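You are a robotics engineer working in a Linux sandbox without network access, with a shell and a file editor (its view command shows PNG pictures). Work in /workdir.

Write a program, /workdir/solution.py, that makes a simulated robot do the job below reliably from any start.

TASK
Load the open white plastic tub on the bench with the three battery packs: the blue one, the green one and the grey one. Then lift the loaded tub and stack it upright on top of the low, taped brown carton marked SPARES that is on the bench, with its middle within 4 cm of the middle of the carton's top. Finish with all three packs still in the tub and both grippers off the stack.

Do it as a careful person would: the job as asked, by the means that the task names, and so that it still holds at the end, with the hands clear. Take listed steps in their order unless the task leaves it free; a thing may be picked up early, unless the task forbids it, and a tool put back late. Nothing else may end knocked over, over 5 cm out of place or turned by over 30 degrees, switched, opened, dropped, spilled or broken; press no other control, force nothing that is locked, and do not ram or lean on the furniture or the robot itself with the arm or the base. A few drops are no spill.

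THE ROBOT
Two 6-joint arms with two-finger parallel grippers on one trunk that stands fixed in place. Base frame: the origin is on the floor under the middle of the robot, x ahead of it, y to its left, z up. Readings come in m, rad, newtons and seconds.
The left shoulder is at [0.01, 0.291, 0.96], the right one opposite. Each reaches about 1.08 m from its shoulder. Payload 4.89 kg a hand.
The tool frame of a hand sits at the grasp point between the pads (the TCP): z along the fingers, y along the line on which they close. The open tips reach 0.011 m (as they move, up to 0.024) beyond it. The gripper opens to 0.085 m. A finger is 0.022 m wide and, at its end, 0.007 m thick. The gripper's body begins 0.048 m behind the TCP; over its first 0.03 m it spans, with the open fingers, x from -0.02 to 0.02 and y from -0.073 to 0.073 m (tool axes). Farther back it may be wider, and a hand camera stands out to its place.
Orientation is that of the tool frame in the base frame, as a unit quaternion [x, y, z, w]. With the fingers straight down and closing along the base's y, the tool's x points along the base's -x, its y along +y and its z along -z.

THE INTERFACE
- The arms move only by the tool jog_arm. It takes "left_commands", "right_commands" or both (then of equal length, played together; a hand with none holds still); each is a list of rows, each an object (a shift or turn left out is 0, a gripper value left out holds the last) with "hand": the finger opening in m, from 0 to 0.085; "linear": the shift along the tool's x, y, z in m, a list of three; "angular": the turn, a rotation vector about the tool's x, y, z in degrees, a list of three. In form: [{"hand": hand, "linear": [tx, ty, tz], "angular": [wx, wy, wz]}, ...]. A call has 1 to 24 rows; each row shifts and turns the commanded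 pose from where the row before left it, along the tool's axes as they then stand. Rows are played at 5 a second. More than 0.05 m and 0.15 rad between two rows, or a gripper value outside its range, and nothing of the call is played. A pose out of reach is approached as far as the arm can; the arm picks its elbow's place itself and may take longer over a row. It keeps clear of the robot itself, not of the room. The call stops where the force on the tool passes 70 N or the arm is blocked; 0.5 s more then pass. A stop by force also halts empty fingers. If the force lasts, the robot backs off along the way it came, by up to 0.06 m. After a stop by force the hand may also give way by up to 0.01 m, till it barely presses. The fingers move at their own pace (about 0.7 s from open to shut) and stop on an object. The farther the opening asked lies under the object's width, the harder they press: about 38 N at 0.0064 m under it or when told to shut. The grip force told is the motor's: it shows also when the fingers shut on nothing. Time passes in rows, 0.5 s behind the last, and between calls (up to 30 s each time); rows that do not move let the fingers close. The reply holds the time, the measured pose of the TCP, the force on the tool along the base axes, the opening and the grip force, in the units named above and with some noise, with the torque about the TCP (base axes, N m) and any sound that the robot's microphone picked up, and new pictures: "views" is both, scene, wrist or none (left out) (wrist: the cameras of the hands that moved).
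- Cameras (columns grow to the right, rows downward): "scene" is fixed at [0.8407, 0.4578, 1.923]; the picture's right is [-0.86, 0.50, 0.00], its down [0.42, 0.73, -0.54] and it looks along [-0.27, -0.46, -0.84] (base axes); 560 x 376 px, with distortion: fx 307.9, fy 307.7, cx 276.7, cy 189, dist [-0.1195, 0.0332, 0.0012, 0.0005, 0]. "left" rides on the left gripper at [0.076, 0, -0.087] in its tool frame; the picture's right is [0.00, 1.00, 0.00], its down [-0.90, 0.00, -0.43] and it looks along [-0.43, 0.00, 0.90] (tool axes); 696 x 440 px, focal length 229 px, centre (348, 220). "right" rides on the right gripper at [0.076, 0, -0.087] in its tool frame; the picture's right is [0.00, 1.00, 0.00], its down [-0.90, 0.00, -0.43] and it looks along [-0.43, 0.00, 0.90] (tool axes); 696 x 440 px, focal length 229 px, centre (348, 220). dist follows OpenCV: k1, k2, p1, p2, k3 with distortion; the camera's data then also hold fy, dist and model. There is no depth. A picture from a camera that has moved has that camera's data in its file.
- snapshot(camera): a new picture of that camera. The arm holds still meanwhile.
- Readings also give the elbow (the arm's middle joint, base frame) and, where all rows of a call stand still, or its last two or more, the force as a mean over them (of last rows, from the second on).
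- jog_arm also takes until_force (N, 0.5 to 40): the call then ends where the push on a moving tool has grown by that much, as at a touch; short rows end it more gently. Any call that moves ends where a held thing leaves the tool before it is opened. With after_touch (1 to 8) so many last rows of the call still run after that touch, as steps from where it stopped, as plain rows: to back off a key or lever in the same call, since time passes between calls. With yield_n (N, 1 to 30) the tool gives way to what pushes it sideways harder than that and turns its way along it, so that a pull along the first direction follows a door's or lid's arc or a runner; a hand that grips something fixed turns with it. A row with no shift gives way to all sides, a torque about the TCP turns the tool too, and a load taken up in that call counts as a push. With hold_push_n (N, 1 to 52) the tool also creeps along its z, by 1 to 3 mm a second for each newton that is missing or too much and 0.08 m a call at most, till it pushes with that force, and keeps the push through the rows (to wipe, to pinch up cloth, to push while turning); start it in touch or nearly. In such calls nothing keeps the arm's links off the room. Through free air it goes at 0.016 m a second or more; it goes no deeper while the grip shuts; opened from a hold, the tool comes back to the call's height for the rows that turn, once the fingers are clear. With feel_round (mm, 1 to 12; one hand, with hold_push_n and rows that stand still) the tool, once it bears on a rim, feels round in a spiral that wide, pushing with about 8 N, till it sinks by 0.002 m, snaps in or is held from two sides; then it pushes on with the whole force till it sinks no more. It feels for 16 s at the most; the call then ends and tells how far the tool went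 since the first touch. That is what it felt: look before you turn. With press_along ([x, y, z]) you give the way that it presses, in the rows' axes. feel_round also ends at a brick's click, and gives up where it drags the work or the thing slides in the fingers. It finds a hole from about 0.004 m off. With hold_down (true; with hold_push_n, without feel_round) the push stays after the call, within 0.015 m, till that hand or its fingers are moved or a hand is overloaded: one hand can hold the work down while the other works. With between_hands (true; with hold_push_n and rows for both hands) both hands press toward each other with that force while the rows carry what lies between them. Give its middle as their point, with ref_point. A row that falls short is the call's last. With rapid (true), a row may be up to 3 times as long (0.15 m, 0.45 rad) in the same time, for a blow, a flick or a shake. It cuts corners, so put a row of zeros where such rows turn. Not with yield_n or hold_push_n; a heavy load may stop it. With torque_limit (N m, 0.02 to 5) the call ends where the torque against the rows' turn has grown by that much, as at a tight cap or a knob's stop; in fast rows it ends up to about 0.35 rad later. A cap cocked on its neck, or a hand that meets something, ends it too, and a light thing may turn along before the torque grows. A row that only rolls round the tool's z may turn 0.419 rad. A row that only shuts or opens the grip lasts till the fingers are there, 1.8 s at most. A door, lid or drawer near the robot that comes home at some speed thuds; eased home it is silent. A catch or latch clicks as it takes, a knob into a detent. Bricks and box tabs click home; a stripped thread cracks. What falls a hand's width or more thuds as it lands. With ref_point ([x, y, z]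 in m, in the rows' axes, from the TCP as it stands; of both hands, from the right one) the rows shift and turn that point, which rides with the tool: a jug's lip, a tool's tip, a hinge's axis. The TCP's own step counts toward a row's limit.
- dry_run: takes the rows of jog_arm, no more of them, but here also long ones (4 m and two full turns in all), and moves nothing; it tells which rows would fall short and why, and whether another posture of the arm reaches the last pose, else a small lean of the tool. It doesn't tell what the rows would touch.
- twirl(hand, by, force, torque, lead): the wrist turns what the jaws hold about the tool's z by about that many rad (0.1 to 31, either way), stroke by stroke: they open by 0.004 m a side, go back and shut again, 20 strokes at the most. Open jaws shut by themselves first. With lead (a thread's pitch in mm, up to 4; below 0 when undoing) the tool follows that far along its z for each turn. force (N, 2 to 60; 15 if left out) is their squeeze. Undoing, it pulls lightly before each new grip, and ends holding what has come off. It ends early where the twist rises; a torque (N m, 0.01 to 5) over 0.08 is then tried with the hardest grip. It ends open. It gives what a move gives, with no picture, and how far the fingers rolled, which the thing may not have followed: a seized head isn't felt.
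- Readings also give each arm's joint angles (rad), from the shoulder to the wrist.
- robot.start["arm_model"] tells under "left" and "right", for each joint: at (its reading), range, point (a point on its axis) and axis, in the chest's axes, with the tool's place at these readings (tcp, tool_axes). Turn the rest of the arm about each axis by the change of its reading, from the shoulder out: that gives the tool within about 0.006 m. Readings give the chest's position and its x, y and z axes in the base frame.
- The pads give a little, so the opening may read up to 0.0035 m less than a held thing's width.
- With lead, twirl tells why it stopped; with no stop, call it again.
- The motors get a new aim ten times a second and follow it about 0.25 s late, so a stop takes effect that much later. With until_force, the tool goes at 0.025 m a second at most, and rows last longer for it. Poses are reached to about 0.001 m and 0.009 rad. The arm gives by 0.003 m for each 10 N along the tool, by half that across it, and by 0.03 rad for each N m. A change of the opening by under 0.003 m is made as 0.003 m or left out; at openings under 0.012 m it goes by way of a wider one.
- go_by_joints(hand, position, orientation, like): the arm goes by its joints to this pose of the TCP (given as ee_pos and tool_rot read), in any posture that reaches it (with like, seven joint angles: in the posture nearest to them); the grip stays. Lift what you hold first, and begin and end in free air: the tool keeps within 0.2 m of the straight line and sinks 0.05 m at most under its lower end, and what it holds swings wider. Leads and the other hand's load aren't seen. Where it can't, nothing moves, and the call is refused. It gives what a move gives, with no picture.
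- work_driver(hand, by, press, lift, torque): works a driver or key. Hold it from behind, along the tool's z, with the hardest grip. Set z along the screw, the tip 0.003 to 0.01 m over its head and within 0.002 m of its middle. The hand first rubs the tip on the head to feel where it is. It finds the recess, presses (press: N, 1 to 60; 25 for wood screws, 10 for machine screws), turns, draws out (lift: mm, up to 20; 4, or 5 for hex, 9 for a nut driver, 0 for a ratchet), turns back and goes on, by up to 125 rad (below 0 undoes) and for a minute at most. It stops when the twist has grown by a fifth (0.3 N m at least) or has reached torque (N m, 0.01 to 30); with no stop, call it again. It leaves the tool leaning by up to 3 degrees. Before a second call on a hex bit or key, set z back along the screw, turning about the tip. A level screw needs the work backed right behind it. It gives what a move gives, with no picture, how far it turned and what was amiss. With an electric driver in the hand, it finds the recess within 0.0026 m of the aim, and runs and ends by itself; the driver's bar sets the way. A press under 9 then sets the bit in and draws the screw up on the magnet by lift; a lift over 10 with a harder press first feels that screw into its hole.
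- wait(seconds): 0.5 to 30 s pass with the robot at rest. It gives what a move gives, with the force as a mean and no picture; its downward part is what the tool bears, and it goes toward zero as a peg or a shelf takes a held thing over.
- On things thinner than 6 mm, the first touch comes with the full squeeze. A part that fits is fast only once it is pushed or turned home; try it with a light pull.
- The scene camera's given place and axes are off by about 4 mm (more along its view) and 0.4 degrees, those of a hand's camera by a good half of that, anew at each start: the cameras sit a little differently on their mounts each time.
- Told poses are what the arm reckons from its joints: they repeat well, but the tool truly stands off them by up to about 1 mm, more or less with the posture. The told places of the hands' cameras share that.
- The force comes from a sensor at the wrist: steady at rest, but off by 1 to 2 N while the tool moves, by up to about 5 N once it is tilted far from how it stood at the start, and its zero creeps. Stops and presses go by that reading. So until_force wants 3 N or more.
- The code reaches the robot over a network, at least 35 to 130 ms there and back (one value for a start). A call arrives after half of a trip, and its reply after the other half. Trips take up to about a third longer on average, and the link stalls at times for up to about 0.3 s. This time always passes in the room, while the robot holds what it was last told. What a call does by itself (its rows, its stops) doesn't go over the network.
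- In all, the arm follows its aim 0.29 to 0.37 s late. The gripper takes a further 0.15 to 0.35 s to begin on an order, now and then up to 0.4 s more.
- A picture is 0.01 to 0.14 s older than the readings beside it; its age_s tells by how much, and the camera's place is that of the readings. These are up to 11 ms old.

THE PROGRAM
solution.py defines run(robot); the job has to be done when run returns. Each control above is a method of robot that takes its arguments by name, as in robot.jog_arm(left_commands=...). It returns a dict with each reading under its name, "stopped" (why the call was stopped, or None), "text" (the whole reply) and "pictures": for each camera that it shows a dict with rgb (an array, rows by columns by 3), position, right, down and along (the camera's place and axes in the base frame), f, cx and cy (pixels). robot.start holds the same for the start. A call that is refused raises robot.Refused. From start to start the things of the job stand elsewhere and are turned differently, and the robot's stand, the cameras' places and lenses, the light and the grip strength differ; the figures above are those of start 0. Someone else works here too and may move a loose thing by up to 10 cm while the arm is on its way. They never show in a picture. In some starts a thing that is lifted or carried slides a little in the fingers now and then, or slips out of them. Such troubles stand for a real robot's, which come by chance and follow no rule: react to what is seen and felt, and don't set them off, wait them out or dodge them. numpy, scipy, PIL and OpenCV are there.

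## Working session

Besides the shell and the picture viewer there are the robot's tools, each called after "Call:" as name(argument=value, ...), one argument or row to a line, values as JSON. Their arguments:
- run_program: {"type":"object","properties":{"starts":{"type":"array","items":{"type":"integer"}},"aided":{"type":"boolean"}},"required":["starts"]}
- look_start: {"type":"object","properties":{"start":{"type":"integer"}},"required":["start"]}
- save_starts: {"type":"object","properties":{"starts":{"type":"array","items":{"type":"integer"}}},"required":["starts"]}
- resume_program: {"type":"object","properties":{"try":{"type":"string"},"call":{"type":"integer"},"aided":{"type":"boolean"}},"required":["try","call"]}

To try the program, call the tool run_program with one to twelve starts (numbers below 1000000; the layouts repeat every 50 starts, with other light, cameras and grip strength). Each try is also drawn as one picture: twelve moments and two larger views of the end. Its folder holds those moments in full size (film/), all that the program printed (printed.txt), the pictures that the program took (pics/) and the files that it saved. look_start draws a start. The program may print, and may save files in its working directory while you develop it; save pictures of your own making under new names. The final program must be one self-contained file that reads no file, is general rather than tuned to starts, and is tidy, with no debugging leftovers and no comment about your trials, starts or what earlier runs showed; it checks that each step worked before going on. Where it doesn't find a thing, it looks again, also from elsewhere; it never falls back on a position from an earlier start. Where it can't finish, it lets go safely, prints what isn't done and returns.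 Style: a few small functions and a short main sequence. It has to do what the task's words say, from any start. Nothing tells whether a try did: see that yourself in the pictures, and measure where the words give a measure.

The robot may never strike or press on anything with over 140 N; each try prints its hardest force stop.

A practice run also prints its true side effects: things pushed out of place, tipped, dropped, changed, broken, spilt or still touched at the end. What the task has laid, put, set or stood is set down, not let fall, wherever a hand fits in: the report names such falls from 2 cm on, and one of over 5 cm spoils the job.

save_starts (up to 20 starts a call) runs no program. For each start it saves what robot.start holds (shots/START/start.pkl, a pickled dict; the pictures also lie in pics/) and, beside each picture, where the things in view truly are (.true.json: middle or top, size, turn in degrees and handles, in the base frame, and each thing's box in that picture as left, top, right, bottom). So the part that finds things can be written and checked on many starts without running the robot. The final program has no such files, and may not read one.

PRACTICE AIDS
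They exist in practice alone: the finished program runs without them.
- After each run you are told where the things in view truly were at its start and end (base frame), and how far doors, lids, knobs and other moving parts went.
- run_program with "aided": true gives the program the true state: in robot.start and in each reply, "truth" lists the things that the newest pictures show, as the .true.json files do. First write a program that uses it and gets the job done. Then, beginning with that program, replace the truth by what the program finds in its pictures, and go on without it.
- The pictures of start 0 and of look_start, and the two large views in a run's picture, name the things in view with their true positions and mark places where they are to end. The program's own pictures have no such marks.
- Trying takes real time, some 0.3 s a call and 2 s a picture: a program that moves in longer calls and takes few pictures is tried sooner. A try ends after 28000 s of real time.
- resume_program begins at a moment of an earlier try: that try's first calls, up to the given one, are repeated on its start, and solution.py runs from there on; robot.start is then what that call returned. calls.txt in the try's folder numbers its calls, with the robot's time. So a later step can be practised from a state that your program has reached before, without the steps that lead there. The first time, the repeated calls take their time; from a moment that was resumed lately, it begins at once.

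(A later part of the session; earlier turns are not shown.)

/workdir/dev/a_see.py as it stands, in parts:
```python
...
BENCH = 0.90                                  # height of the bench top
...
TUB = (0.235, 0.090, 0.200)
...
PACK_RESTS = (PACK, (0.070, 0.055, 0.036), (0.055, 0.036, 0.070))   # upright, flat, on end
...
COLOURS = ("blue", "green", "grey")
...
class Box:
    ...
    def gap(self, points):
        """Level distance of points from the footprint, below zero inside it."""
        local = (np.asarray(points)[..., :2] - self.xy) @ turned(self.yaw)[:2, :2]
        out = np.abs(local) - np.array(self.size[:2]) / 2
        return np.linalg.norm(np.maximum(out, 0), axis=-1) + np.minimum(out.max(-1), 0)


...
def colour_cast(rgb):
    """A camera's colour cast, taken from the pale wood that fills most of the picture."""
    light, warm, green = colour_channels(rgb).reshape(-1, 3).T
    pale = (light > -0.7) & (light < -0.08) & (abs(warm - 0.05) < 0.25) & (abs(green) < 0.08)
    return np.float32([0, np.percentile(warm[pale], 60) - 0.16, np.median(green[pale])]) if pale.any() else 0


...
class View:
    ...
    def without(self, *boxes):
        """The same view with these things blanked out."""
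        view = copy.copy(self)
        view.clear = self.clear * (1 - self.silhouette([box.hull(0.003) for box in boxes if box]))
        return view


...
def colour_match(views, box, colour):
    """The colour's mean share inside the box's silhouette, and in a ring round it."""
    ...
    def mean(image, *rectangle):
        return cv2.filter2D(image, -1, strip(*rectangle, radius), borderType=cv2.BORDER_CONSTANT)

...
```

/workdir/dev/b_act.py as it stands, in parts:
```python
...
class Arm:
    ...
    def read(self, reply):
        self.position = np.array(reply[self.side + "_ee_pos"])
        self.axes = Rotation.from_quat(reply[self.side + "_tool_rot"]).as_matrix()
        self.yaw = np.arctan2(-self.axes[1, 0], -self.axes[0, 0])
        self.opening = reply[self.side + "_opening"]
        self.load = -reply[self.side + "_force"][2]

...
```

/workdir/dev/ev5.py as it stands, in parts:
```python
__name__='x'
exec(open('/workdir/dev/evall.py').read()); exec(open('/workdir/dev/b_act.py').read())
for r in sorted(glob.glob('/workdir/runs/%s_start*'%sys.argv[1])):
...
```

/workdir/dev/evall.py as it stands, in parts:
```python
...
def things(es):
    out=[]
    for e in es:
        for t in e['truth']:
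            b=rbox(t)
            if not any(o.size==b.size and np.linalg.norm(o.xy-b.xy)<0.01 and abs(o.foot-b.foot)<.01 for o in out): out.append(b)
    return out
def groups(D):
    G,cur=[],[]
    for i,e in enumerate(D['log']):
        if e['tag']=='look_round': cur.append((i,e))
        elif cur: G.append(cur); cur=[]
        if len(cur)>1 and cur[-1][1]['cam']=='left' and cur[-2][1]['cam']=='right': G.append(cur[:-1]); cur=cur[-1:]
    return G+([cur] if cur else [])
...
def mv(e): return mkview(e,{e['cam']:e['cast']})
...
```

```bash
cd /workdir; cat dev/why.py; cat dev/evall.py; cat dev/dump.py; cat dev/lib.py; grep -n -A14 ">> move_tub" runs/009_start12/dev.txt | head -60
```

```text
import sys,re
# why.py run pattern before after [max]
run,pat,b,a=sys.argv[1],sys.argv[2],int(sys.argv[3]),int(sys.argv[4]); mx=int(sys.argv[5]) if len(sys.argv)>5 else 1
L=[re.sub(r' +',' ',l.rstrip())[:130] for l in open(f'/workdir/runs/{run}/dev.txt')]
idx=[i for i,l in enumerate(L) if re.search(pat,l)][:mx]
print('==',run)
last=-1
for i in idx:
    for l in L[max(i-b,last+1,0):i+a+1]: print(l)
    last=i+a; print('--')
import os; os.environ['OMP_NUM_THREADS']='1'; os.environ['OPENBLAS_NUM_THREADS']='1'
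exec(open('/workdir/dev/ev.py').read()); cv2.setNumThreads(1)
from multiprocessing import Pool
if os.environ.get('PATCH'): exec(open(os.environ['PATCH']).read())
def rbox(t):
    h=t['foot_top_z'][1]-t['foot_top_z'][0]
    size=min(PACK_RESTS,key=lambda s:abs(s[2]-h)) if t['name']=='battery pack' else TUB if t['name']=='storage tub' else CARTON
    return Box(t['centre'][0],t['centre'][1],t['foot_top_z'][0],np.radians(t['yaw']),size)
def things(es):
    out=[]
    for e in es:
        for t in e['truth']:
            b=rbox(t)
            if not any(o.size==b.size and np.linalg.norm(o.xy-b.xy)<0.01 and abs(o.foot-b.foot)<.01 for o in out): out.append(b)
    return out
def groups(D):
    G,cur=[],[]
    for i,e in enumerate(D['log']):
        if e['tag']=='look_round': cur.append((i,e))
        elif cur: G.append(cur); cur=[]
        if len(cur)>1 and cur[-1][1]['cam']=='left' and cur[-2][1]['cam']=='right': G.append(cur[:-1]); cur=cur[-1:]
    return G+([cur] if cur else [])
def judge(R,t):
    q,b=R[0]; ok=np.linalg.norm(b.xy-t.xy)<0.012 and (b.size==t.size)
    o=max([s for s,x in R if np.linalg.norm(x.xy-t.xy)>0.03]+[-1]); return ok,q,o,np.linalg.norm(b.xy-t.xy)*1000,abs(np.degrees(wrap(b.yaw-t.yaw,np.pi/2 if t.size==CARTON else np.pi)))
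def mv(e): return mkview(e,{e['cam']:e['cast']})
def survey_job(a):
    run,idx=a; D=pickle.load(open(run+'/log.pkl','rb')); es=[D['log'][i] for i in idx]; V=[mv(e) for e in es]; T=things(es); res=[]; tag=f'{run[-11:]}:{idx[0]}/{len(idx)}'
    tub=[t for t in T if t.size==TUB]; car=[t for t in T if t.size==CARTON]
    if not tub or not car: return []
    tub,car=tub[0],car[0]; up='^' if tub.foot>1 else ''
    res.append(('tub'+up,tag,*judge(ranked(V,'white',[TUB],round(tub.foot,2),AREA),tub))); V=[v.without(tub) for v in V]
    res.append(('carton'+up,tag,*judge(ranked(V,'brown',[CARTON],BENCH,AREA),car))); V=[v.without(car) for v in V]
    P=[t for t in T if t.size in PACK_RESTS and tub.gap(t.xy)>0 and abs(t.foot-BENCH)<.005]
    C={max(COLOURS,key=lambda c:colour_match(V,p,c)[0]):p for p in P}
    for c in COLOURS:
        R=ranked(V,c,PACK_RESTS,BENCH,AREA)
        if c in C: res.append((c,tag,*judge(R,C[c]))); V=[v.without(C[c]) for v in V]
        else: res.append(('no '+c,tag+' (%.2f %.2f)'%tuple(R[0][1].xy),True,1,R[0][0],0,0))
    return res
def close_job(a):
    run,i=a; D=pickle.load(open(run+'/log.pkl','rb')); e=D['log'][i]; v=mv(e); T=things([e]); tag=f'{run[-11:]}:{i}'; tub=([t for t in T if t.size==TUB]+[None])[0]
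    if e['tag'] in ('reach_pack','pick_pack'):
        P=[t for t in T if t.size in PACK_RESTS and np.linalg.norm(t.xy-e['tcp'][:2])<0.04]
        if not P: return []
        v=v.without(tub); c=max(COLOURS,key=lambda c:colour_match([v],P[0],c)[0])
        return [('close '+c+(' hi' if e['tcp'][2]>1.1 else ' lo'),tag,*judge(ranked([v],c,[P[0].size],BENCH,around(P[0],.155)),P[0]))]
    if e['tag']=='load_pack':
        P=[t for t in T if t.size in PACK_RESTS and t.foot>1.05]
        return [('tub held',tag,*judge(ranked([v.without(*P)],'white',[TUB],BENCH,around(tub,.24)),tub))]
    if e['tag']=='move_tub' and e['opening']>0.02 and tub and tub.foot<1:
        return [('tub wall'+(' hi' if e['tcp'][2]>1.2 else ' lo'),tag,*judge(ranked([v],'white',[TUB],BENCH,around(tub,.24)),tub))]
    return []
def summary(res,show=4):
    for k in sorted({r[0] for r in res}):
        R=[r for r in res if r[0]==k]; good=[r for r in R if r[2]]; bad=[r for r in R if not r[2]]; q=np.array([r[3] for r in good] or [0]); o=np.array([r[4] for r in R])
        print('%-15s n%3d bad%2d q min %.2f p10 %.2f med %.2f | other max %.2f p90 %.2f | err max %.1f mm %.1f deg'%(k,len(R),len(bad),q.min(),np.percentile(q,10),np.median(q),o.max(),np.percentile(o,90),max([r[5] for r in good] or [0]),max([r[6] for r in good] or [0])),
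              *[r[1].strip('/') for r in (bad[:show] or ([max(R,key=lambda r:r[4])] if k.startswith('no') else [min(good,key=lambda r:r[3])]))])
if __name__=='__main__':
    mode=sys.argv[1]; runs=sorted(r for p in sys.argv[2:] for r in glob.glob(f'/workdir/runs/{p}_start*') if os.path.exists(r+'/log.pkl')); jobs=[]
    for r in runs:
        D=pickle.load(open(r,'rb')) if 0 else pickle.load(open(r+'/log.pkl','rb')); seen=set()
        if mode=='survey':
            for g in groups(D):
                key=(len(g),tuple(sorted((round(b.x/.02),round(b.y/.02)) for b in things([e for _,e in g]) if b.foot<.902 or b.size==TUB)))
                if key not in seen: seen.add(key); jobs.append((r,[i for i,_ in g]))
        else:
            for i,e in enumerate(D['log']):
                key=(e['tag'],tuple(np.round(np.array(e['tcp'])/.02)))
                if e['tag'] not in('look_round','look_into') and key not in seen: seen.add(key); jobs.append((r,i))
    t0=time.time(); res=sum(Pool().map(survey_job if mode=='survey' else close_job,jobs,1),[]); summary(res); print(len(jobs),'jobs %.0f s'%(time.time()-t0)); pickle.dump(res,open('/tmp/res.pkl','wb'))
import sys,pickle
exec(open('/workdir/dev/ev.py').read())
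# usage: dump.py out cols scale run:idx ...
out,cols,scale=sys.argv[1],int(sys.argv[2]),float(sys.argv[3]); ims=[]; cache={}
for a in sys.argv[4:]:
    r,i=a.split(':'); D=cache.setdefault(r,pickle.load(open(f'/workdir/runs/{r}/log.pkl','rb'))); e=D['log'][int(i)]
    im=cv2.resize(cv2.imdecode(e['pic']['rgb'],1),None,fx=scale,fy=scale,interpolation=cv2.INTER_AREA if scale<1 else cv2.INTER_CUBIC)
    cv2.putText(im,a,(4,14),0,0.45,(255,0,0),1); ims.append(im)
while len(ims)%cols: ims.append(np.zeros_like(ims[0]))
cv2.imwrite(out,np.vstack([np.hstack(ims[i:i+cols]) for i in range(0,len(ims),cols)])[...,::-1])
import numpy as np, cv2, pickle
from scipy.spatial.transform import Rotation as Rot

def down(yaw_deg):
    """fingers down; yaw 0: tool x along base -x, y along +y"""
    return Rot.from_euler('z',yaw_deg,degrees=True).as_matrix()@np.diag([-1.,1,-1])
class Bot:
    def __init__(s,robot):
        s.r=robot; s.last=dict(robot.start)
    def pose(s,h):
        return np.array(s.last[h+'_ee_pos']),Rot.from_quat(s.last[h+'_tool_rot']).as_matrix()
    def rows(s,h,p,R,step=0.04,turn=0.13,hand=None,n=None):
        p0,R0=s.pose(h); p=np.array(p,float)
        w=Rot.from_matrix(R0.T@R).as_rotvec()
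        n=n or max(1,int(np.ceil(max(np.linalg.norm(p-p0)/step,np.linalg.norm(w)/turn))))
        out=[]
        for i in range(n):
            Ri=R0@Rot.from_rotvec(w*i/n).as_matrix()
            row={'linear':(Ri.T@(p-p0)/n).tolist(),'angular':np.degrees(w/n).tolist()}
            if hand is not None: row['hand']=hand
            out.append(row)
        return out
    def call(s,name,**kw):
        r=getattr(s.r,name)(**kw); s.last.update(r); return r
    def move(s,h,p,R,step=0.04,turn=0.13,hand=None,views='none',**kw):
        rows=s.rows(h,p,R,step,turn,hand)
        for i in range(0,len(rows),24):
            r=s.call('jog_arm',**{h+'_commands':rows[i:i+24]},views=views if i+24>=len(rows) else 'none',**kw)
            if r['stopped']: print('  stopped',r['stopped']); break
        pp,RR=s.pose(h)
        print(h,'at',pp.round(4),'err',(pp-p).round(4),np.degrees(Rot.from_matrix(RR.T@R).magnitude()).round(2),'F',r[h+'_force'],'M',r[h+'_moment'],'open',r[h+'_opening'],'t',r['t'])
        return r
    def grip(s,h,w):
        r=s.call('jog_arm',**{h+'_commands':[{'hand':w}]},views='none')
        print(h,'grip',w,r[h+'_opening'],r[h+'_gripper_force'],'F',r[h+'_force'],'t',r['t'],r['stopped']); return r
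31:>> move_tub []
32-  96.2 look 11 move_tub right [ 0.6444 -0.0813  1.2593] yaw 76.2 0.0404
33-       find confirm white 0.98 other 0.23 (0.6880 -0.0857 f0.8981 y76.2 h0.200)
34-  98.1    at r [0.646, -0.0758, 1.136] 0.0404 F [-0.8, 0.5, -0.3] M [-0.08, -0.11, -0.01]
35- 101.2    at r [0.6462, -0.0755, 1.0746] 0.0404 F [-0.4, -0.3, -0.2] M [0.04, -0.06, 0.01]
36- 102.7    at r [0.6461, -0.0755, 1.0744] 0.0027 F [-1.5, 0.0, -0.4] M [-0.03, -0.07, -0.02]
37- 102.7    TRUTH  tub [0.688, -0.088, 1.0] -104.0 tilt 0 [0.9, 1.1]
38- 102.7    TRUTH pack [0.688, -0.091, 0.931] -104.0 tilt 0 [0.904, 0.959]
39- 103.7    at r [0.6457, -0.0756, 1.0997] 0.0027 F [0.1, 0.9, -4.4] M [-0.06, 0.18, -0.01]
40- 103.7    TRUTH  tub [0.687, -0.088, 1.025] -104.0 tilt 0 [0.924, 1.126]
41- 103.7    TRUTH pack [0.687, -0.09, 0.957] -103.0 tilt 0 [0.929, 0.985]
42- 105.0    at r [0.6132, -0.0322, 1.0993] 0.0027 F [-0.3, 0.7, -3.9] M [-0.08, 0.14, -0.01]
43- 105.0    TRUTH  tub [0.657, -0.033, 1.025] -89.0 tilt 0 [0.925, 1.125]
44- 105.0    TRUTH pack [0.658, -0.036, 0.957] -88.0 tilt 0 [0.929, 0.984]
45- 107.0 jog_arm ["stopped in row 4 (right hand): the force on the tool changed by as much as was asked; the commanded pose now lies on the row's line, as far along as the tool got"]
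--
123:>> move_tub []
124- 281.5 look 32 move_tub right [ 0.6732 -0.0543  1.2598] yaw 91.0 0.04
125-       find confirm white 0.97 other 0.26 (0.6597 -0.0317 f0.9004 y-88.8 h0.200)
126- 283.5    at r [0.7037, -0.0308, 1.1349] 0.04 F [-1.2, -0.2, 0.1] M [0.03, -0.19, -0.01]
127- 286.5    at r [0.7034, -0.0309, 1.0753] 0.04 F [-0.4, -0.6, 1.1] M [0.09, -0.06, -0.01]
128- 288.2    at r [0.7033, -0.0309, 1.0752] 0.0027 F [-1.2, 0.3, 0.7] M [-0.04, -0.08, -0.04]
129- 288.2    TRUTH pack [0.659, -0.108, 0.922] 179.0 tilt 90 [0.904, 0.94]
130- 288.2    TRUTH  tub [0.66, -0.034, 1.0] -89.0 tilt 0 [0.9, 1.1]
131- 288.2    TRUTH pack [0.66, -0.036, 0.931] -88.0 tilt 0 [0.904, 0.959]
132- 288.2    TRUTH pack [0.659, 0.04, 0.922] 1.0 tilt 90 [0.904, 0.94]
133- 291.3    at r [0.6972, -0.0349, 1.2242] 0.0027 F [-0.3, 1.0, -8.6] M [-0.08, -0.43, -0.03]
134- 291.3    TRUTH pack [0.656, -0.113, 1.071] 179.0 tilt 90 [1.052, 1.089]
135- 291.3    TRUTH  tub [0.655, -0.038, 1.148] -89.0 tilt 1 [1.047, 1.25]
136- 291.3    TRUTH pack [0.656, -0.041, 1.08] -88.0 tilt 1 [1.052, 1.108]
137- 291.3    TRUTH pack [0.655, 0.035, 1.07] 1.0 tilt 90 [1.051, 1.089]
```

```bash
cd /workdir; cat > dev/wstat.py <<'E'
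import re,glob,sys,ast
import numpy as np
for run in sorted(r for p in sys.argv[1:] for r in glob.glob(f'runs/{p}_start*')):
    L=open(run+'/dev.txt').read().split('\n'); n=0; i=0
    segs=[];cur=None
    for l in L:
        if l.startswith('>>'):
            cur=[l]; segs.append(cur)
        elif cur is not None: cur.append(l)
    for s in segs:
        if s[0].startswith('>> load_pack') and not any('SETBACK' in l for l in s): n+=1
        if not s[0].startswith('>> move_tub'): continue
        A=[]
        for l in s:
            m=re.search(r'at (.) (\[.*?\]) (\S+) F (\[.*?\]) M (\[.*?\])',l)
            if m: A.append((eval(m[2]),float(m[3]),eval(m[4]),eval(m[5])))
        k=[j for j,a in enumerate(A) if a[1]<0.01]
        if len(k)<2: continue
        k=k[0]
        print(run[5:],'packs',n,'before',[a[2][2] for a in A[max(0,k-2):k+1]],'after',[a[2][2] for a in A[k+1:k+4]],'z',A[k+1][0][2],'M',A[k+1][3],'SETBACK' if any('SETBACK' in l for l in s) else '')
E
python3 dev/wstat.py 009
```

```text
009_start12 packs 1 before [-0.3, -0.2, -0.4] after [-4.4, -3.9, -2.3] z 1.0997 M [-0.06, 0.18, -0.01] 
009_start12 packs 3 before [0.1, 1.1, 0.7] after [-8.6, -7.1, -6.9] z 1.2242 M [-0.08, -0.43, -0.03] 
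009_start13 packs 0 before [-0.7, -0.2, -0.3] after [-4.2, -3.2, -1.6] z 1.1003 M [0.09, -0.01, -0.01] 
009_start13 packs 3 before [-0.6, -0.7, -0.4] after [-8.1, -7.9, -6.1] z 1.2253 M [-0.03, 0.37, 0.02] 
009_start14 packs 2 before [0.6, 0.3, 0.0] after [-5.6, -5.1, -4.7] z 1.1001 M [0.07, 0.22, -0.02] 
009_start14 packs 3 before [0.3, 0.8, 1.0] after [0.2, -0.3, -0.5] z 1.2042 M [-0.01, 0.07, -0.02] SETBACK
009_start14 packs 3 before [0.0, 0.4, -0.2] after [0.6, 0.2, 0.3] z 1.2247 M [-0.09, 0.03, -0.04] SETBACK
009_start14 packs 3 before [0.5, 0.4, -0.1] after [-7.1, -7.0, -7.0] z 1.2251 M [0.02, -0.21, -0.01] 
009_start15 packs 2 before [-0.5, -0.8, -0.5] after [-6.1, -6.6, -4.6] z 1.1 M [0.05, 0.12, 0.0] 
009_start15 packs 3 before [-1.6, -0.1, -0.1] after [-7.4, -7.8, -8.2] z 1.2255 M [0.04, -0.29, -0.02] 
009_start16 packs 3 before [0.0, 0.3, 2.7] after [-7.3, -6.5, -6.7] z 1.2248 M [-0.3, 0.12, 0.0] 
009_start17 packs 1 before [0.9, 0.6, 0.7] after [-4.0, -3.4, -1.1] z 1.0997 M [0.13, 0.19, -0.02] 
009_start17 packs 3 before [1.1, 0.9, 1.0] after [-6.4, -6.1, -3.5] z 1.2251 M [0.07, 0.32, -0.01] 
009_start18 packs 3 before [-0.4, -0.4, -0.6] after [-7.6, -7.1, -3.9] z 1.2244 M [0.01, 0.29, -0.01] 
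009_start19 packs 2 before [0.2, 0.9, 0.8] after [-0.9, 0.3, -3.6] z 1.1007 M [0.16, 0.01, 0.01] 
009_start19 packs 3 before [0.0, 0.0, 0.3] after [-8.1, -7.4, -7.6] z 1.2251 M [0.12, -0.49, -0.01] 
009_start20 packs 3 before [0.5, 0.6, 1.0] after [-6.9, -6.6, -5.7] z 1.2239 M [-0.03, 0.23, 0.0] 
009_start21 packs 1 before [0.7, 0.0, 0.0] after [-4.9, -4.7, -1.5] z 1.0996 M [-0.04, 0.25, -0.02] 
009_start21 packs 3 before [0.1, 0.4, -0.1] after [-6.2, -7.0, -5.3] z 1.2266 M [0.13, -0.33, 0.01] 
009_start22 packs 2 before [1.4, 1.1, 0.5] after [-4.5, -4.7, -2.1] z 1.2248 M [-0.41, -0.2, -0.01] 
009_start23 packs 1 before [-0.1, 0.6, 0.5] after [3.9, 5.8, 0.9] z 1.1008 M [0.06, 0.05, 0.12] 
009_start23 packs 3 before [0.8, 0.8, 1.1] after [-6.5, -6.9, -4.8] z 1.2253 M [-0.15, 0.22, 0.04] 
```

```bash
cd /workdir; python3 dev/why.py 009_start23 ">> move_tub" 0 32; python3 dev/why.py 009_start19 ">> move_tub" 0 26
```

```text
== 009_start23
>> move_tub []
 98.4 look 11 move_tub right [ 0.6707 -0.0732 1.2588] yaw -50.1 0.0396
 find confirm white 0.81 other -0.02 (0.7030 -0.0460 f0.9019 y-49.4 h0.200)
 100.6 at r [0.6693, -0.0739, 1.1356] 0.0396 F [0.0, 0.2, -0.1] M [-0.02, 0.01, 0.01]
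 103.8 at r [0.6696, -0.0741, 1.0748] 0.0396 F [0.8, -0.7, 0.6] M [0.1, 0.13, 0.0]
 105.3 at r [0.6695, -0.074, 1.0749] 0.0027 F [0.6, -1.0, 0.5] M [-0.05, -0.05, -0.09]
 105.3 TRUTH pack [0.707, -0.045, 0.931] 41.0 tilt 0 [0.904, 0.959]
 107.3 at r [0.6697, -0.0742, 1.1008] 0.0027 F [-0.8, -0.2, 3.9] M [0.06, 0.05, 0.12]
 107.3 TRUTH pack [0.709, -0.047, 0.931] 41.0 tilt 0 [0.904, 0.959]
 107.3 TRUTH tub [0.705, -0.048, 1.0] -49.0 tilt 0 [0.9, 1.1]
 108.7 at r [0.6493, -0.019, 1.1008] 0.0027 F [1.4, -3.0, 5.8] M [0.02, 0.02, 0.07]
 108.7 TRUTH pack [0.694, -0.002, 0.931] 26.0 tilt 0 [0.904, 0.959]
 108.7 TRUTH tub [0.69, -0.003, 1.0] -64.0 tilt 0 [0.9, 1.1]
 109.8 jog_arm ["stopped in row 1 (right hand): the force on the tool changed by as much as was asked; the commanded pose now lies
 109.8 at r [0.6492, -0.0188, 1.1008] 0.0027 F [1.4, -0.4, 0.9] M [0.1, 0.1, 0.0]
 112.2 at r [0.6497, -0.0181, 1.102] 0.0348 F [-0.1, -0.1, -0.5] M [0.05, 0.02, 0.02]
 112.2 TRUTH tub [0.69, -0.003, 1.0] -65.0 tilt 0 [0.9, 1.1]
 113.6 at r [0.6491, -0.0183, 1.1487] 0.0348 F [0.0, 0.3, -0.9] M [-0.04, 0.02, 0.01]
>> load_pack ['left', 'green']
 124.5 at l [0.6514, 0.2778, 1.161] 0.0524 F [0.3, -0.2, 0.3] M [0.04, 0.03, 0.0]
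 124.5 look 12 reach_pack left [0.6514 0.2778 1.161 ] yaw 12.6 0.0524
 find confirm green 1.06 other 0.24 (0.6525 0.2797 f0.8929 y11.9 h0.055)
 132.9 at l [0.6537, 0.2792, 0.9987] 0.0524 F [0.6, -0.1, 0.6] M [0.02, 0.08, 0.01]
 132.9 look 13 reach_pack left [0.6537 0.2792 0.9987] yaw 12.2 0.0524
 find confirm green 1.05 other 0.38 (0.6535 0.2797 f0.8955 y11.9 h0.055)
 134.2 at l [0.6529, 0.2795, 0.9903] 0.0524 F [0.3, -0.2, 1.1] M [0.04, 0.04, 0.0]
 136.2 at l [0.6538, 0.2799, 0.9594] 0.0524 F [0.4, 0.0, 0.8] M [0.01, 0.04, 0.0]
 138.3 at l [0.6537, 0.2798, 0.9594] 0.036 F [0.4, -0.1, 0.5] M [0.01, 0.04, -0.01]
 138.3 TRUTH pack [0.647, 0.278, 0.927] 12.0 tilt 0 [0.9, 0.955]
 140.0 jog_arm ['stopped in row 6 (left hand): the held thing left the tool; the commanded pose is now the measured one']
 140.0 at l [0.6543, 0.2798, 1.0528] 0.02 F [0.7, -0.2, 0.0] M [0.03, 0.08, -0.02]
 140.0 TRUTH pack [0.653, 0.3, 0.927] 38.0 tilt 0 [0.9, 0.955]
 140.9 at l [0.6543, 0.2797, 1.0527] 0.0 F [0.5, -0.3, 0.0] M [0.06, 0.05, -0.01]
--
== 009_start19
>> move_tub []
 132.8 look 14 move_tub left [0.4875 0.039 1.2593] yaw -89.6 0.0402
 find confirm white 0.95 other 0.55 (0.5305 0.0425 f0.9023 y-89.3 h0.200)
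 134.8 at l [0.4879, 0.042, 1.1349] 0.0402 F [0.1, -0.1, 0.2] M [0.0, 0.0, 0.02]
 137.9 at l [0.4879, 0.0423, 1.0753] 0.0402 F [-0.3, 0.3, 0.9] M [-0.04, -0.03, 0.0]
 139.5 at l [0.4881, 0.0423, 1.0752] 0.0027 F [0.9, 0.1, 0.8] M [-0.02, -0.04, 0.02]
 139.5 TRUTH tub [0.532, 0.041, 1.0] -89.0 tilt 0 [0.9, 1.1]
 139.5 TRUTH pack [0.534, -0.006, 0.932] -177.0 tilt 0 [0.904, 0.959]
 139.5 TRUTH pack [0.533, 0.036, 0.932] 0.0 tilt 0 [0.904, 0.959]
 140.6 at l [0.4869, 0.0421, 1.1007] 0.0027 F [-0.8, -0.7, -0.9] M [0.16, 0.01, 0.01]
 140.6 TRUTH tub [0.53, 0.041, 1.0] -90.0 tilt 0 [0.9, 1.1]
 140.6 TRUTH pack [0.531, -0.006, 0.932] -178.0 tilt 0 [0.904, 0.959]
 140.6 TRUTH pack [0.531, 0.037, 0.932] 0.0 tilt 0 [0.904, 0.959]
 142.1 at l [0.5039, -0.0208, 1.1006] 0.0027 F [-1.3, 2.0, 0.3] M [-0.37, -0.02, 0.01]
 142.1 TRUTH tub [0.548, -0.021, 1.0] -89.0 tilt 0 [0.9, 1.1]
 142.1 TRUTH pack [0.55, -0.068, 0.932] -177.0 tilt 0 [0.904, 0.959]
 142.1 TRUTH pack [0.549, -0.026, 0.932] 1.0 tilt 0 [0.904, 0.959]
 143.1 jog_arm ["stopped in row 1 (left hand): the force on the tool changed by as much as was asked; the commanded pose now lies 
 143.1 at l [0.5041, -0.0209, 1.1004] 0.0027 F [-0.2, 0.3, -3.6] M [-0.12, -0.04, 0.0]
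 144.4 at l [0.504, -0.021, 1.1004] 0.0347 F [-0.4, 0.2, 0.4] M [-0.03, -0.05, 0.0]
 144.4 TRUTH pack [0.549, -0.069, 0.931] -177.0 tilt 0 [0.904, 0.959]
 144.4 TRUTH pack [0.549, -0.026, 0.931] 1.0 tilt 0 [0.904, 0.959]
 145.8 at l [0.5045, -0.0209, 1.1496] 0.0347 F [-0.4, 0.1, 0.2] M [0.0, -0.06, -0.01]
>> load_pack ['left', 'blue']
 146.7 at l [0.5042, -0.0208, 1.1602] 0.0347 F [0.1, 0.0, -0.5] M [0.01, 0.02, -0.01]
 148.0 at l [0.5042, -0.0209, 1.1601] 0.0519 F [-0.1, -0.2, 0.0] M [0.02, -0.02, 0.01]
 149.9 at l [0.6134, 0.1772, 1.1601] 0.0519 F [-0.5, -0.2, 0.3] M [0.02, -0.1, -0.01]
--
```

```bash
cd /workdir; cat dev/ev.py; ls shots | head -50 | tr '\n' ' '; cat > dev/expo.py <<'E'
import pickle,glob,sys,numpy as np,cv2,os
exec(open('/workdir/dev/a_see.py').read())
rows=[]
for d in sorted(glob.glob('/workdir/shots/*'),key=lambda d:int(os.path.basename(d))):
    S=pickle.load(open(d+'/start.pkl','rb'))
    for c in ('left','right'):
        rgb=S['pictures'][c]['rgb']; up=rgb[:220]
        rows.append((os.path.basename(d),c[0],np.percentile(up[...,1],75),(up.max(2)>=254).mean(),(up.min(2)>=250).mean(),colour_cast(rgb)))
rows.sort(key=lambda r:-r[2])
for r in rows[:12]+rows[-5:]: print(r[0],r[1],'p75 %.0f anyclip %.2f allclip %.2f'%r[2:5],np.round(r[5],2))
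E
python3 dev/expo.py; python3 - <<'E'
import pickle
D=pickle.load(open('/workdir/runs/009_start22/log.pkl','rb'))
print([(i,e['tag'][:6],e['cam'][0]) for i,e in enumerate(D['log'])])
E
```

```text
import pickle,glob,sys,time
exec(open('/workdir/dev/a_see.py').read())
def casts(D):
    return {e['cam']:colour_cast(cv2.imdecode(e['pic']['rgb'],1)) for e in D['log'] if e['tag'] in ('AL','BR')}
def mkview(e,C,extra=()):
    p=dict(e['pic']); p['rgb']=cv2.imdecode(p['rgb'],1)
    v=View(p,C[e['cam']],hand_hulls(np.array(e['tcp']),Rotation.from_quat(e['rot']).as_matrix(),e['opening'])+list(extra)); v.rgb=p['rgb']; return v
def tbox(t):
    h=t['foot_top_z'][1]-t['foot_top_z'][0]; size=tuple(t['size'])
    return Box(t['centre'][0],t['centre'][1],t['foot_top_z'][0],np.radians(t['yaw']),size)
def err(b,t):
    return '%5.1f%5.1f%5.1f%5.1f'%(*(1000*(b.xy-t.xy)),1000*(b.foot-t.foot),np.degrees(wrap(b.yaw-t.yaw,np.pi)))
def report(R,t):
    b=R[0]; other=[r for r in R if np.linalg.norm(r[4].xy-t.xy)>0.03]; alt=[r for r in R if r[4].size!=t.size and np.linalg.norm(r[4].xy-t.xy)<=0.03]
    f=lambda r:'%.2f/%.2f/%.2f/%.1f'%r[:4]
    return ('   ' if np.linalg.norm(b[4].xy-t.xy)<0.01 and b[4].size==t.size else 'BAD')+err(b[4],t)+' '+f(b)+' other '+(f(other[0]) if other else '-')+(' alt '+f(alt[0]) if alt else '')
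def draw(v,boxes):
    im=(v.rgb*(0.5+0.5*v.clear[...,None])).astype(np.uint8); im[...,0]=np.maximum(im[...,0],90*(1-v.clear))
    im=cv2.resize(im,None,fx=2,fy=2,interpolation=cv2.INTER_CUBIC)
    for b in boxes:
        if b is None: continue
        for q in v.pixels(b.place(outline(b,v.eye)[0])):
            if abs(q).max()<2000: cv2.circle(im,tuple(int(round(2*c+0.5)) for c in q),1,(255,0,255),-1)
    return im
0 1 10 11 12 13 14 15 16 17 18 19 2 20 21 22 23 24 25 26 27 28 29 3 30 31 32 33 34 35 36 37 38 39 4 5 6 7 8 9 7 l p75 114 anyclip 0.00 allclip 0.00 [ 0.   -0.15  0.  ]
5 l p75 111 anyclip 0.00 allclip 0.00 [ 0.  -0.2  0. ]
10 r p75 110 anyclip 0.00 allclip 0.00 [ 0.   -0.08  0.01]
30 r p75 110 anyclip 0.00 allclip 0.00 [ 0.   -0.05 -0.  ]
7 r p75 106 anyclip 0.00 allclip 0.00 [ 0.   -0.08  0.01]
16 l p75 105 anyclip 0.00 allclip 0.00 [ 0.   -0.18  0.02]
8 l p75 103 anyclip 0.00 allclip 0.00 [ 0.   -0.19  0.01]
17 r p75 103 anyclip 0.00 allclip 0.00 [ 0.   -0.05  0.  ]
22 r p75 102 anyclip 0.00 allclip 0.00 [ 0.   -0.07  0.01]
23 r p75 102 anyclip 0.00 allclip 0.00 [ 0.   -0.04  0.01]
3 r p75 98 anyclip 0.00 allclip 0.00 [ 0.   -0.13  0.  ]
5 r p75 98 anyclip 0.00 allclip 0.00 [ 0.   -0.08 -0.02]
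21 r p75 69 anyclip 0.00 allclip 0.00 [ 0.   -0.17 -0.01]
29 r p75 69 anyclip 0.00 allclip 0.00 [ 0.   -0.08  0.01]
32 r p75 68 anyclip 0.00 allclip 0.00 [ 0.   -0.12  0.01]
39 r p75 67 anyclip 0.00 allclip 0.00 [ 0.   -0.1  -0.01]
31 l p75 62 anyclip 0.00 allclip 0.00 [ 0.   -0.03 -0.  ]
[(0, 'look_r', 'l'), (1, 'look_r', 'l'), (2, 'look_r', 'r'), (3, 'look_r', 'r'), (4, 'look_r', 'l'), (5, 'look_r', 'l'), (6, 'look_r', 'l'), (7, 'look_r', 'l'), (8, 'look_r', 'r'), (9, 'look_r', 'r'), (10, 'look_r', 'r'), (11, 'look_r', 'r'), (12, 'look_r', 'l'), (13, 'look_r', 'l'), (14, 'look_r', 'l'), (15, 'look_r', 'l'), (16, 'look_r', 'r'), (17, 'look_r', 'r'), (18, 'look_r', 'r'), (19, 'look_r', 'r'), (20, 'look_r', 'l'), (21, 'look_r', 'l'), (22, 'look_r', 'l'), (23, 'look_r', 'l'), (24, 'look_r', 'r'), (25, 'look_r', 'r'), (26, 'look_r', 'r'), (27, 'look_r', 'r'), (28, 'reach_', 'r'), (29, 'reach_', 'r'), (30, 'look_r', 'l'), (31, 'look_r', 'l'), (32, 'look_r', 'l'), (33, 'look_r', 'l'), (34, 'look_r', 'r'), (35, 'look_r', 'r'), (36, 'look_r', 'r'), (37, 'look_r', 'r'), (38, 'reach_', 'l'), (39, 'reach_', 'l'), (40, 'load_p', 'l'), (41, 'reach_', 'r'), (42, 'reach_', 'r'), (43, 'load_p', 'r'), (44, 'look_r', 'l'), (45, 'look_r', 'l'), (46, 'look_r', 'r'), (47, 'look_r', 'r'), (48, 'move_t', 'r'), (49, 'move_t', 'r'), (50, 'look_r', 'l'), (51, 'look_r', 'l'), (52, 'look_r', 'r'), (53, 'look_r', 'r')]
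```

```bash
cd /workdir; python3 dev/dump.py /tmp/m.png 2 1 009_start22:0 009_start22:1 009_start22:2 009_start22:3 009_start22:37 009_start22:38
```

```text
(no output)
```

View /tmp/m.png

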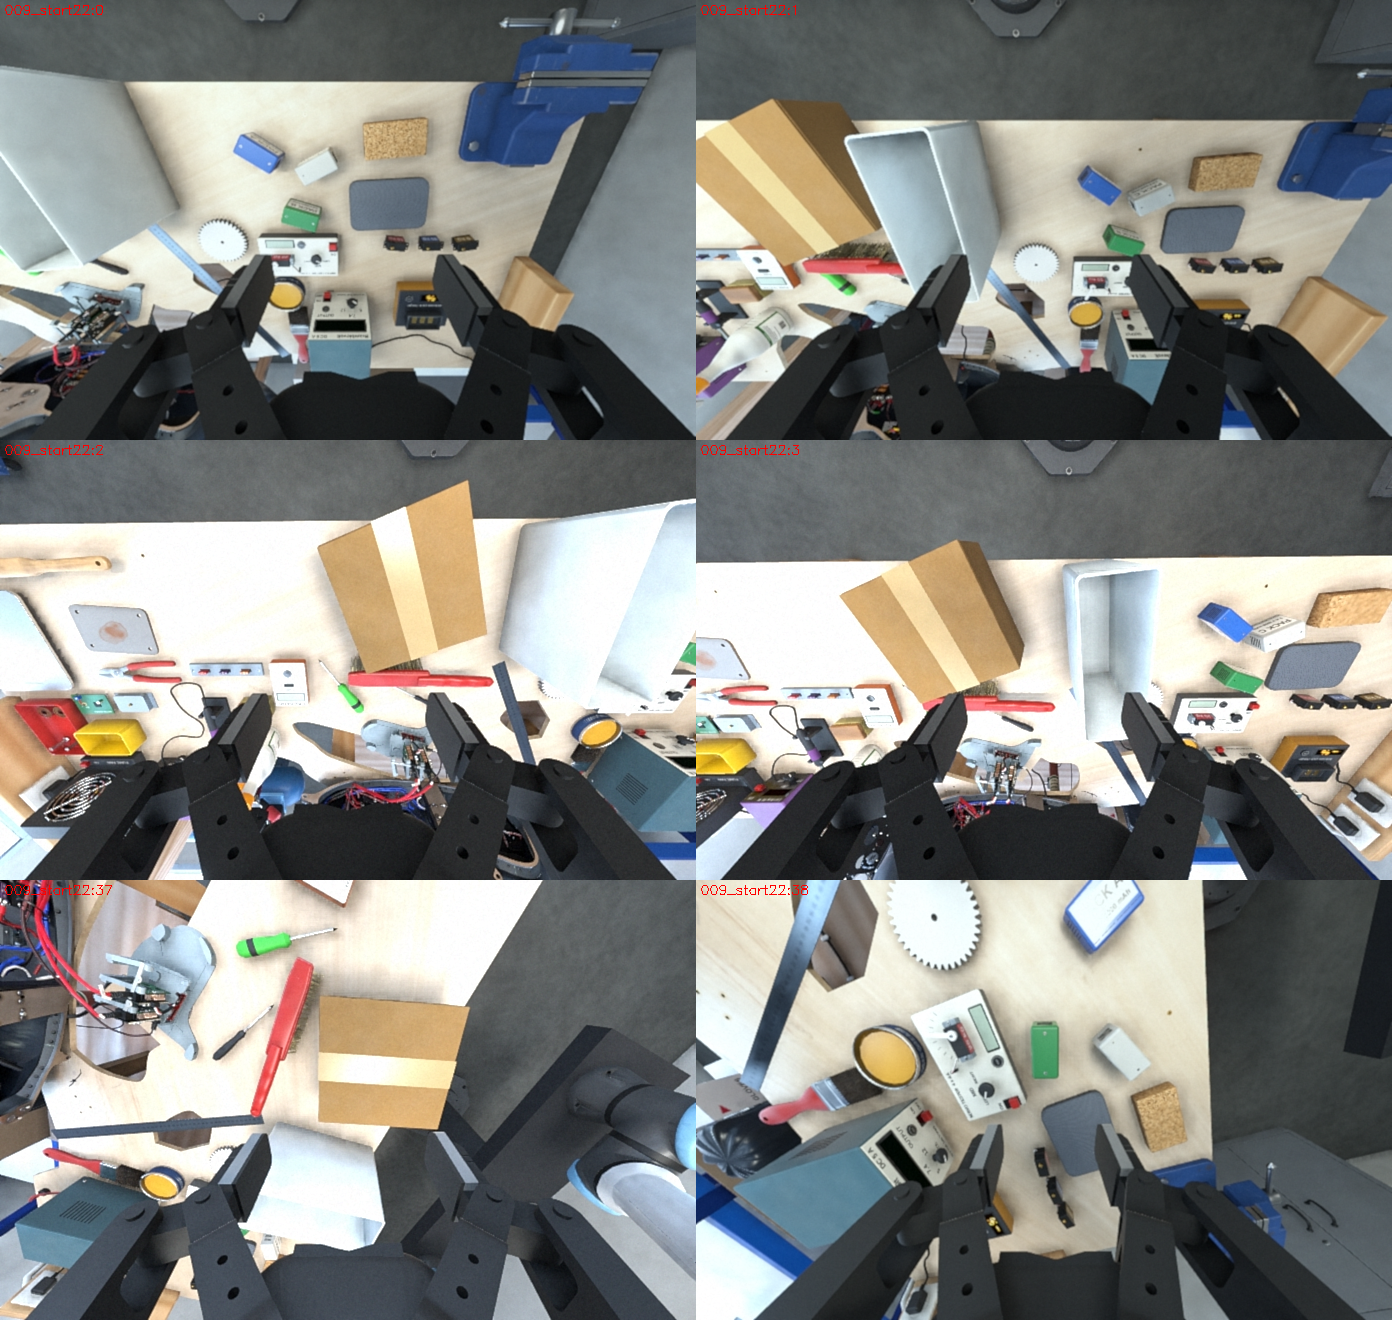

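```bash
cd /workdir; cat > dev/shares.py <<'E'
import sys; sys.argv=sys.argv[:1]+['x']+sys.argv[1:]
src=open('/workdir/dev/evall.py').read().split("if __name__")[0]; exec(src)
def job(r):
    D=pickle.load(open(r+'/log.pkl','rb')); out=[]; seen=set()
    G=[[e for _,e in g] for g in groups(D)]+[[e] for e in D['log'] if e['tag'] in('reach_pack','pick_pack')]
    for es in G:
        T=things(es); tub=([t for t in T if t.size==TUB]+[None])[0]; V=None
        for p in T:
            if p.size not in PACK_RESTS or abs(p.foot-BENCH)>.005 or (tub and tub.gap(p.xy)<0): continue
            if len(es)==1 and np.linalg.norm(p.xy-es[0]['tcp'][:2])>.04: continue
            kind='survey' if len(es)>1 else 'hi' if es[0]['tcp'][2]>1.1 else 'lo'
            key=(kind,round(p.x/.02),round(p.y/.02),p.size)
            if key in seen: continue
            seen.add(key); V=V or [mv(e).without(tub) for e in es]
            out.append((kind,PACK_RESTS.index(p.size),[colour_match(V,p,c)[0] for c in COLOURS],r[-11:]))
    return out
runs=sorted(r for p in sys.argv[2:] for r in glob.glob(f'/workdir/runs/{p}_start*') if os.path.exists(r+'/log.pkl'))
R=sum(Pool().map(job,runs,1),[])
def name(s): return 'blue' if s[0]>.08 and s[0]>s[1] else 'green' if s[1]>.08 else 'grey'
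for k in sorted({(r[0],r[1],name(r[2])) for r in R}):
    S=np.array([r[2] for r in R if (r[0],r[1],name(r[2]))==k]); print(k,len(S),'min',S.min(0).round(2),'med',np.median(S,0).round(2),'max',S.max(0).round(2))
E
time python3 dev/shares.py 006 008 009
```

```text
('hi', 0, 'blue') 28 min [0.75 0.   0.  ] med [0.88 0.   0.05] max [0.95 0.   0.15]
('hi', 0, 'green') 23 min [0.   0.83 0.  ] med [0.  0.9 0. ] max [0.   0.99 0.02]
('hi', 0, 'grey') 21 min [0.   0.   0.59] med [0.   0.   0.89] max [0.   0.   0.97]
('hi', 1, 'green') 2 min [0.  0.4 0.5] med [0.   0.4  0.51] max [0.   0.4  0.51]
('lo', 0, 'blue') 26 min [0.71 0.   0.01] med [0.85 0.   0.04] max [0.93 0.   0.22]
('lo', 0, 'green') 26 min [0.   0.68 0.  ] med [0.   0.88 0.01] max [0.   0.98 0.19]
('lo', 0, 'grey') 23 min [0.   0.   0.63] med [0.   0.   0.85] max [0.   0.   0.98]
('lo', 1, 'blue') 1 min [0.36 0.   0.57] med [0.36 0.   0.57] max [0.36 0.   0.57]
('lo', 1, 'green') 2 min [0.  0.4 0.5] med [0.  0.4 0.5] max [0.   0.4  0.51]
('survey', 0, 'blue') 32 min [0.51 0.   0.04] med [0.68 0.   0.13] max [0.91 0.   0.38]
('survey', 0, 'green') 28 min [0.   0.55 0.  ] med [0.   0.7  0.07] max [0.11 0.9  0.25]
('survey', 0, 'grey') 27 min [0.  0.  0.5] med [0.   0.   0.77] max [0.01 0.01 0.92]
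('survey', 1, 'blue') 1 min [0.24 0.   0.63] med [0.24 0.   0.63] max [0.24 0.   0.63]
('survey', 1, 'green') 2 min [0.   0.45 0.39] med [0.   0.45 0.41] max [0.   0.45 0.43]
real	0m10.832s
user	0m17.739s
sys	0m1.686s
```

```bash
cd /workdir; for s in 16 23; do python3 dev/why.py 009_start$s "tub is gone" 14 0 | grep -v "   at\| at " | cut -c1-120; done;  python3 dev/why.py 009_start18 "pack is gone" 8 0 | cut -c1-120
```

```text
== 009_start16
 87.0 TRUTH pack [0.721, -0.033, 1.152] 99.0 tilt 0 [1.124, 1.179]
 92.0 TRUTH pack [0.64, -0.168, 1.151] -107.0 tilt 1 [1.123, 1.179]
 92.0 TRUTH pack [0.64, -0.168, 1.151] -107.0 tilt 0 [1.123, 1.179]
 92.0 look 9 load_pack right [ 0.6413 -0.1672 1.1828] yaw 73.4 0.0361
 find confirm white 0.51 other 0.07 (0.6430 -0.1677 f0.8996 y-16.0 h0.200)
 93.2 TRUTH pack [0.641, -0.168, 1.151] -107.0 tilt 0 [1.123, 1.179]
 98.2 TRUTH pack [0.72, -0.032, 1.153] 99.0 tilt 0 [1.125, 1.181]
 108.2 TRUTH pack [0.721, -0.031, 0.928] 99.0 tilt 0 [0.9, 0.955]
 110.4 TRUTH pack [0.721, -0.032, 0.927] 99.0 tilt 0 [0.9, 0.955]
!! SETBACK load_pack the tub is gone
--
== 009_start23
 404.8 TRUTH pack [0.743, 0.192, 0.927] -80.0 tilt 0 [0.9, 0.955]
 408.0 TRUTH pack [0.742, 0.191, 1.147] -80.0 tilt 2 [1.119, 1.176]
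 411.8 TRUTH pack [0.687, -0.004, 1.148] 26.0 tilt 2 [1.119, 1.177]
 411.8 look 47 load_pack left [ 0.6909 -0.0026 1.184 ] yaw 25.7 0.036
 find confirm white 0.59 other 0.21 (0.6955 0.0038 f0.8970 y-64.6 h0.200)
 417.0 TRUTH pack [0.742, 0.191, 1.143] -80.0 tilt 4 [1.113, 1.173]
 426.8 jog_arm ["stopped in row 23 (left hand): the force on the tool changed by as much as was asked; the commanded pos
 426.8 TRUTH pack [0.743, 0.192, 0.93] -80.0 tilt 3 [0.9, 0.959]
!! SETBACK load_pack the tub is gone
--
== 009_start18
>> load_pack ['left', 'grey']
 101.6 at l [0.6704, -0.0267, 1.1599] 0.052 F [-0.3, -0.1, 0.2] M [0.01, -0.04, -0.03]
 105.5 at l [0.7022, 0.2119, 1.1598] 0.052 F [0.3, -0.6, 0.3] M [0.09, 0.06, 0.02]
 105.5 look 10 reach_pack left [0.7022 0.2119 1.1598] yaw -99.1 0.052
 find confirm grey 0.81 other 0.45 (0.7035 0.2102 f0.9019 y81.9 h0.055)
 112.8 at l [0.7027, 0.2112, 0.9997] 0.052 F [0.0, 0.0, 0.4] M [0.0, 0.01, 0.03]
 112.8 look 11 reach_pack left [0.7027 0.2112 0.9997] yaw -98.1 0.052
 find confirm grey 0.56 other 0.46 (0.7033 0.2132 f0.8985 y80.7 h0.055)
!! SETBACK load_pack the grey pack is gone
--
```

```bash
cd /workdir; python3 dev/dump.py /tmp/m.png 2 1 009_start16:9 009_start23:47 009_start18:11 009_start18:10
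```

```text
(no output)
```

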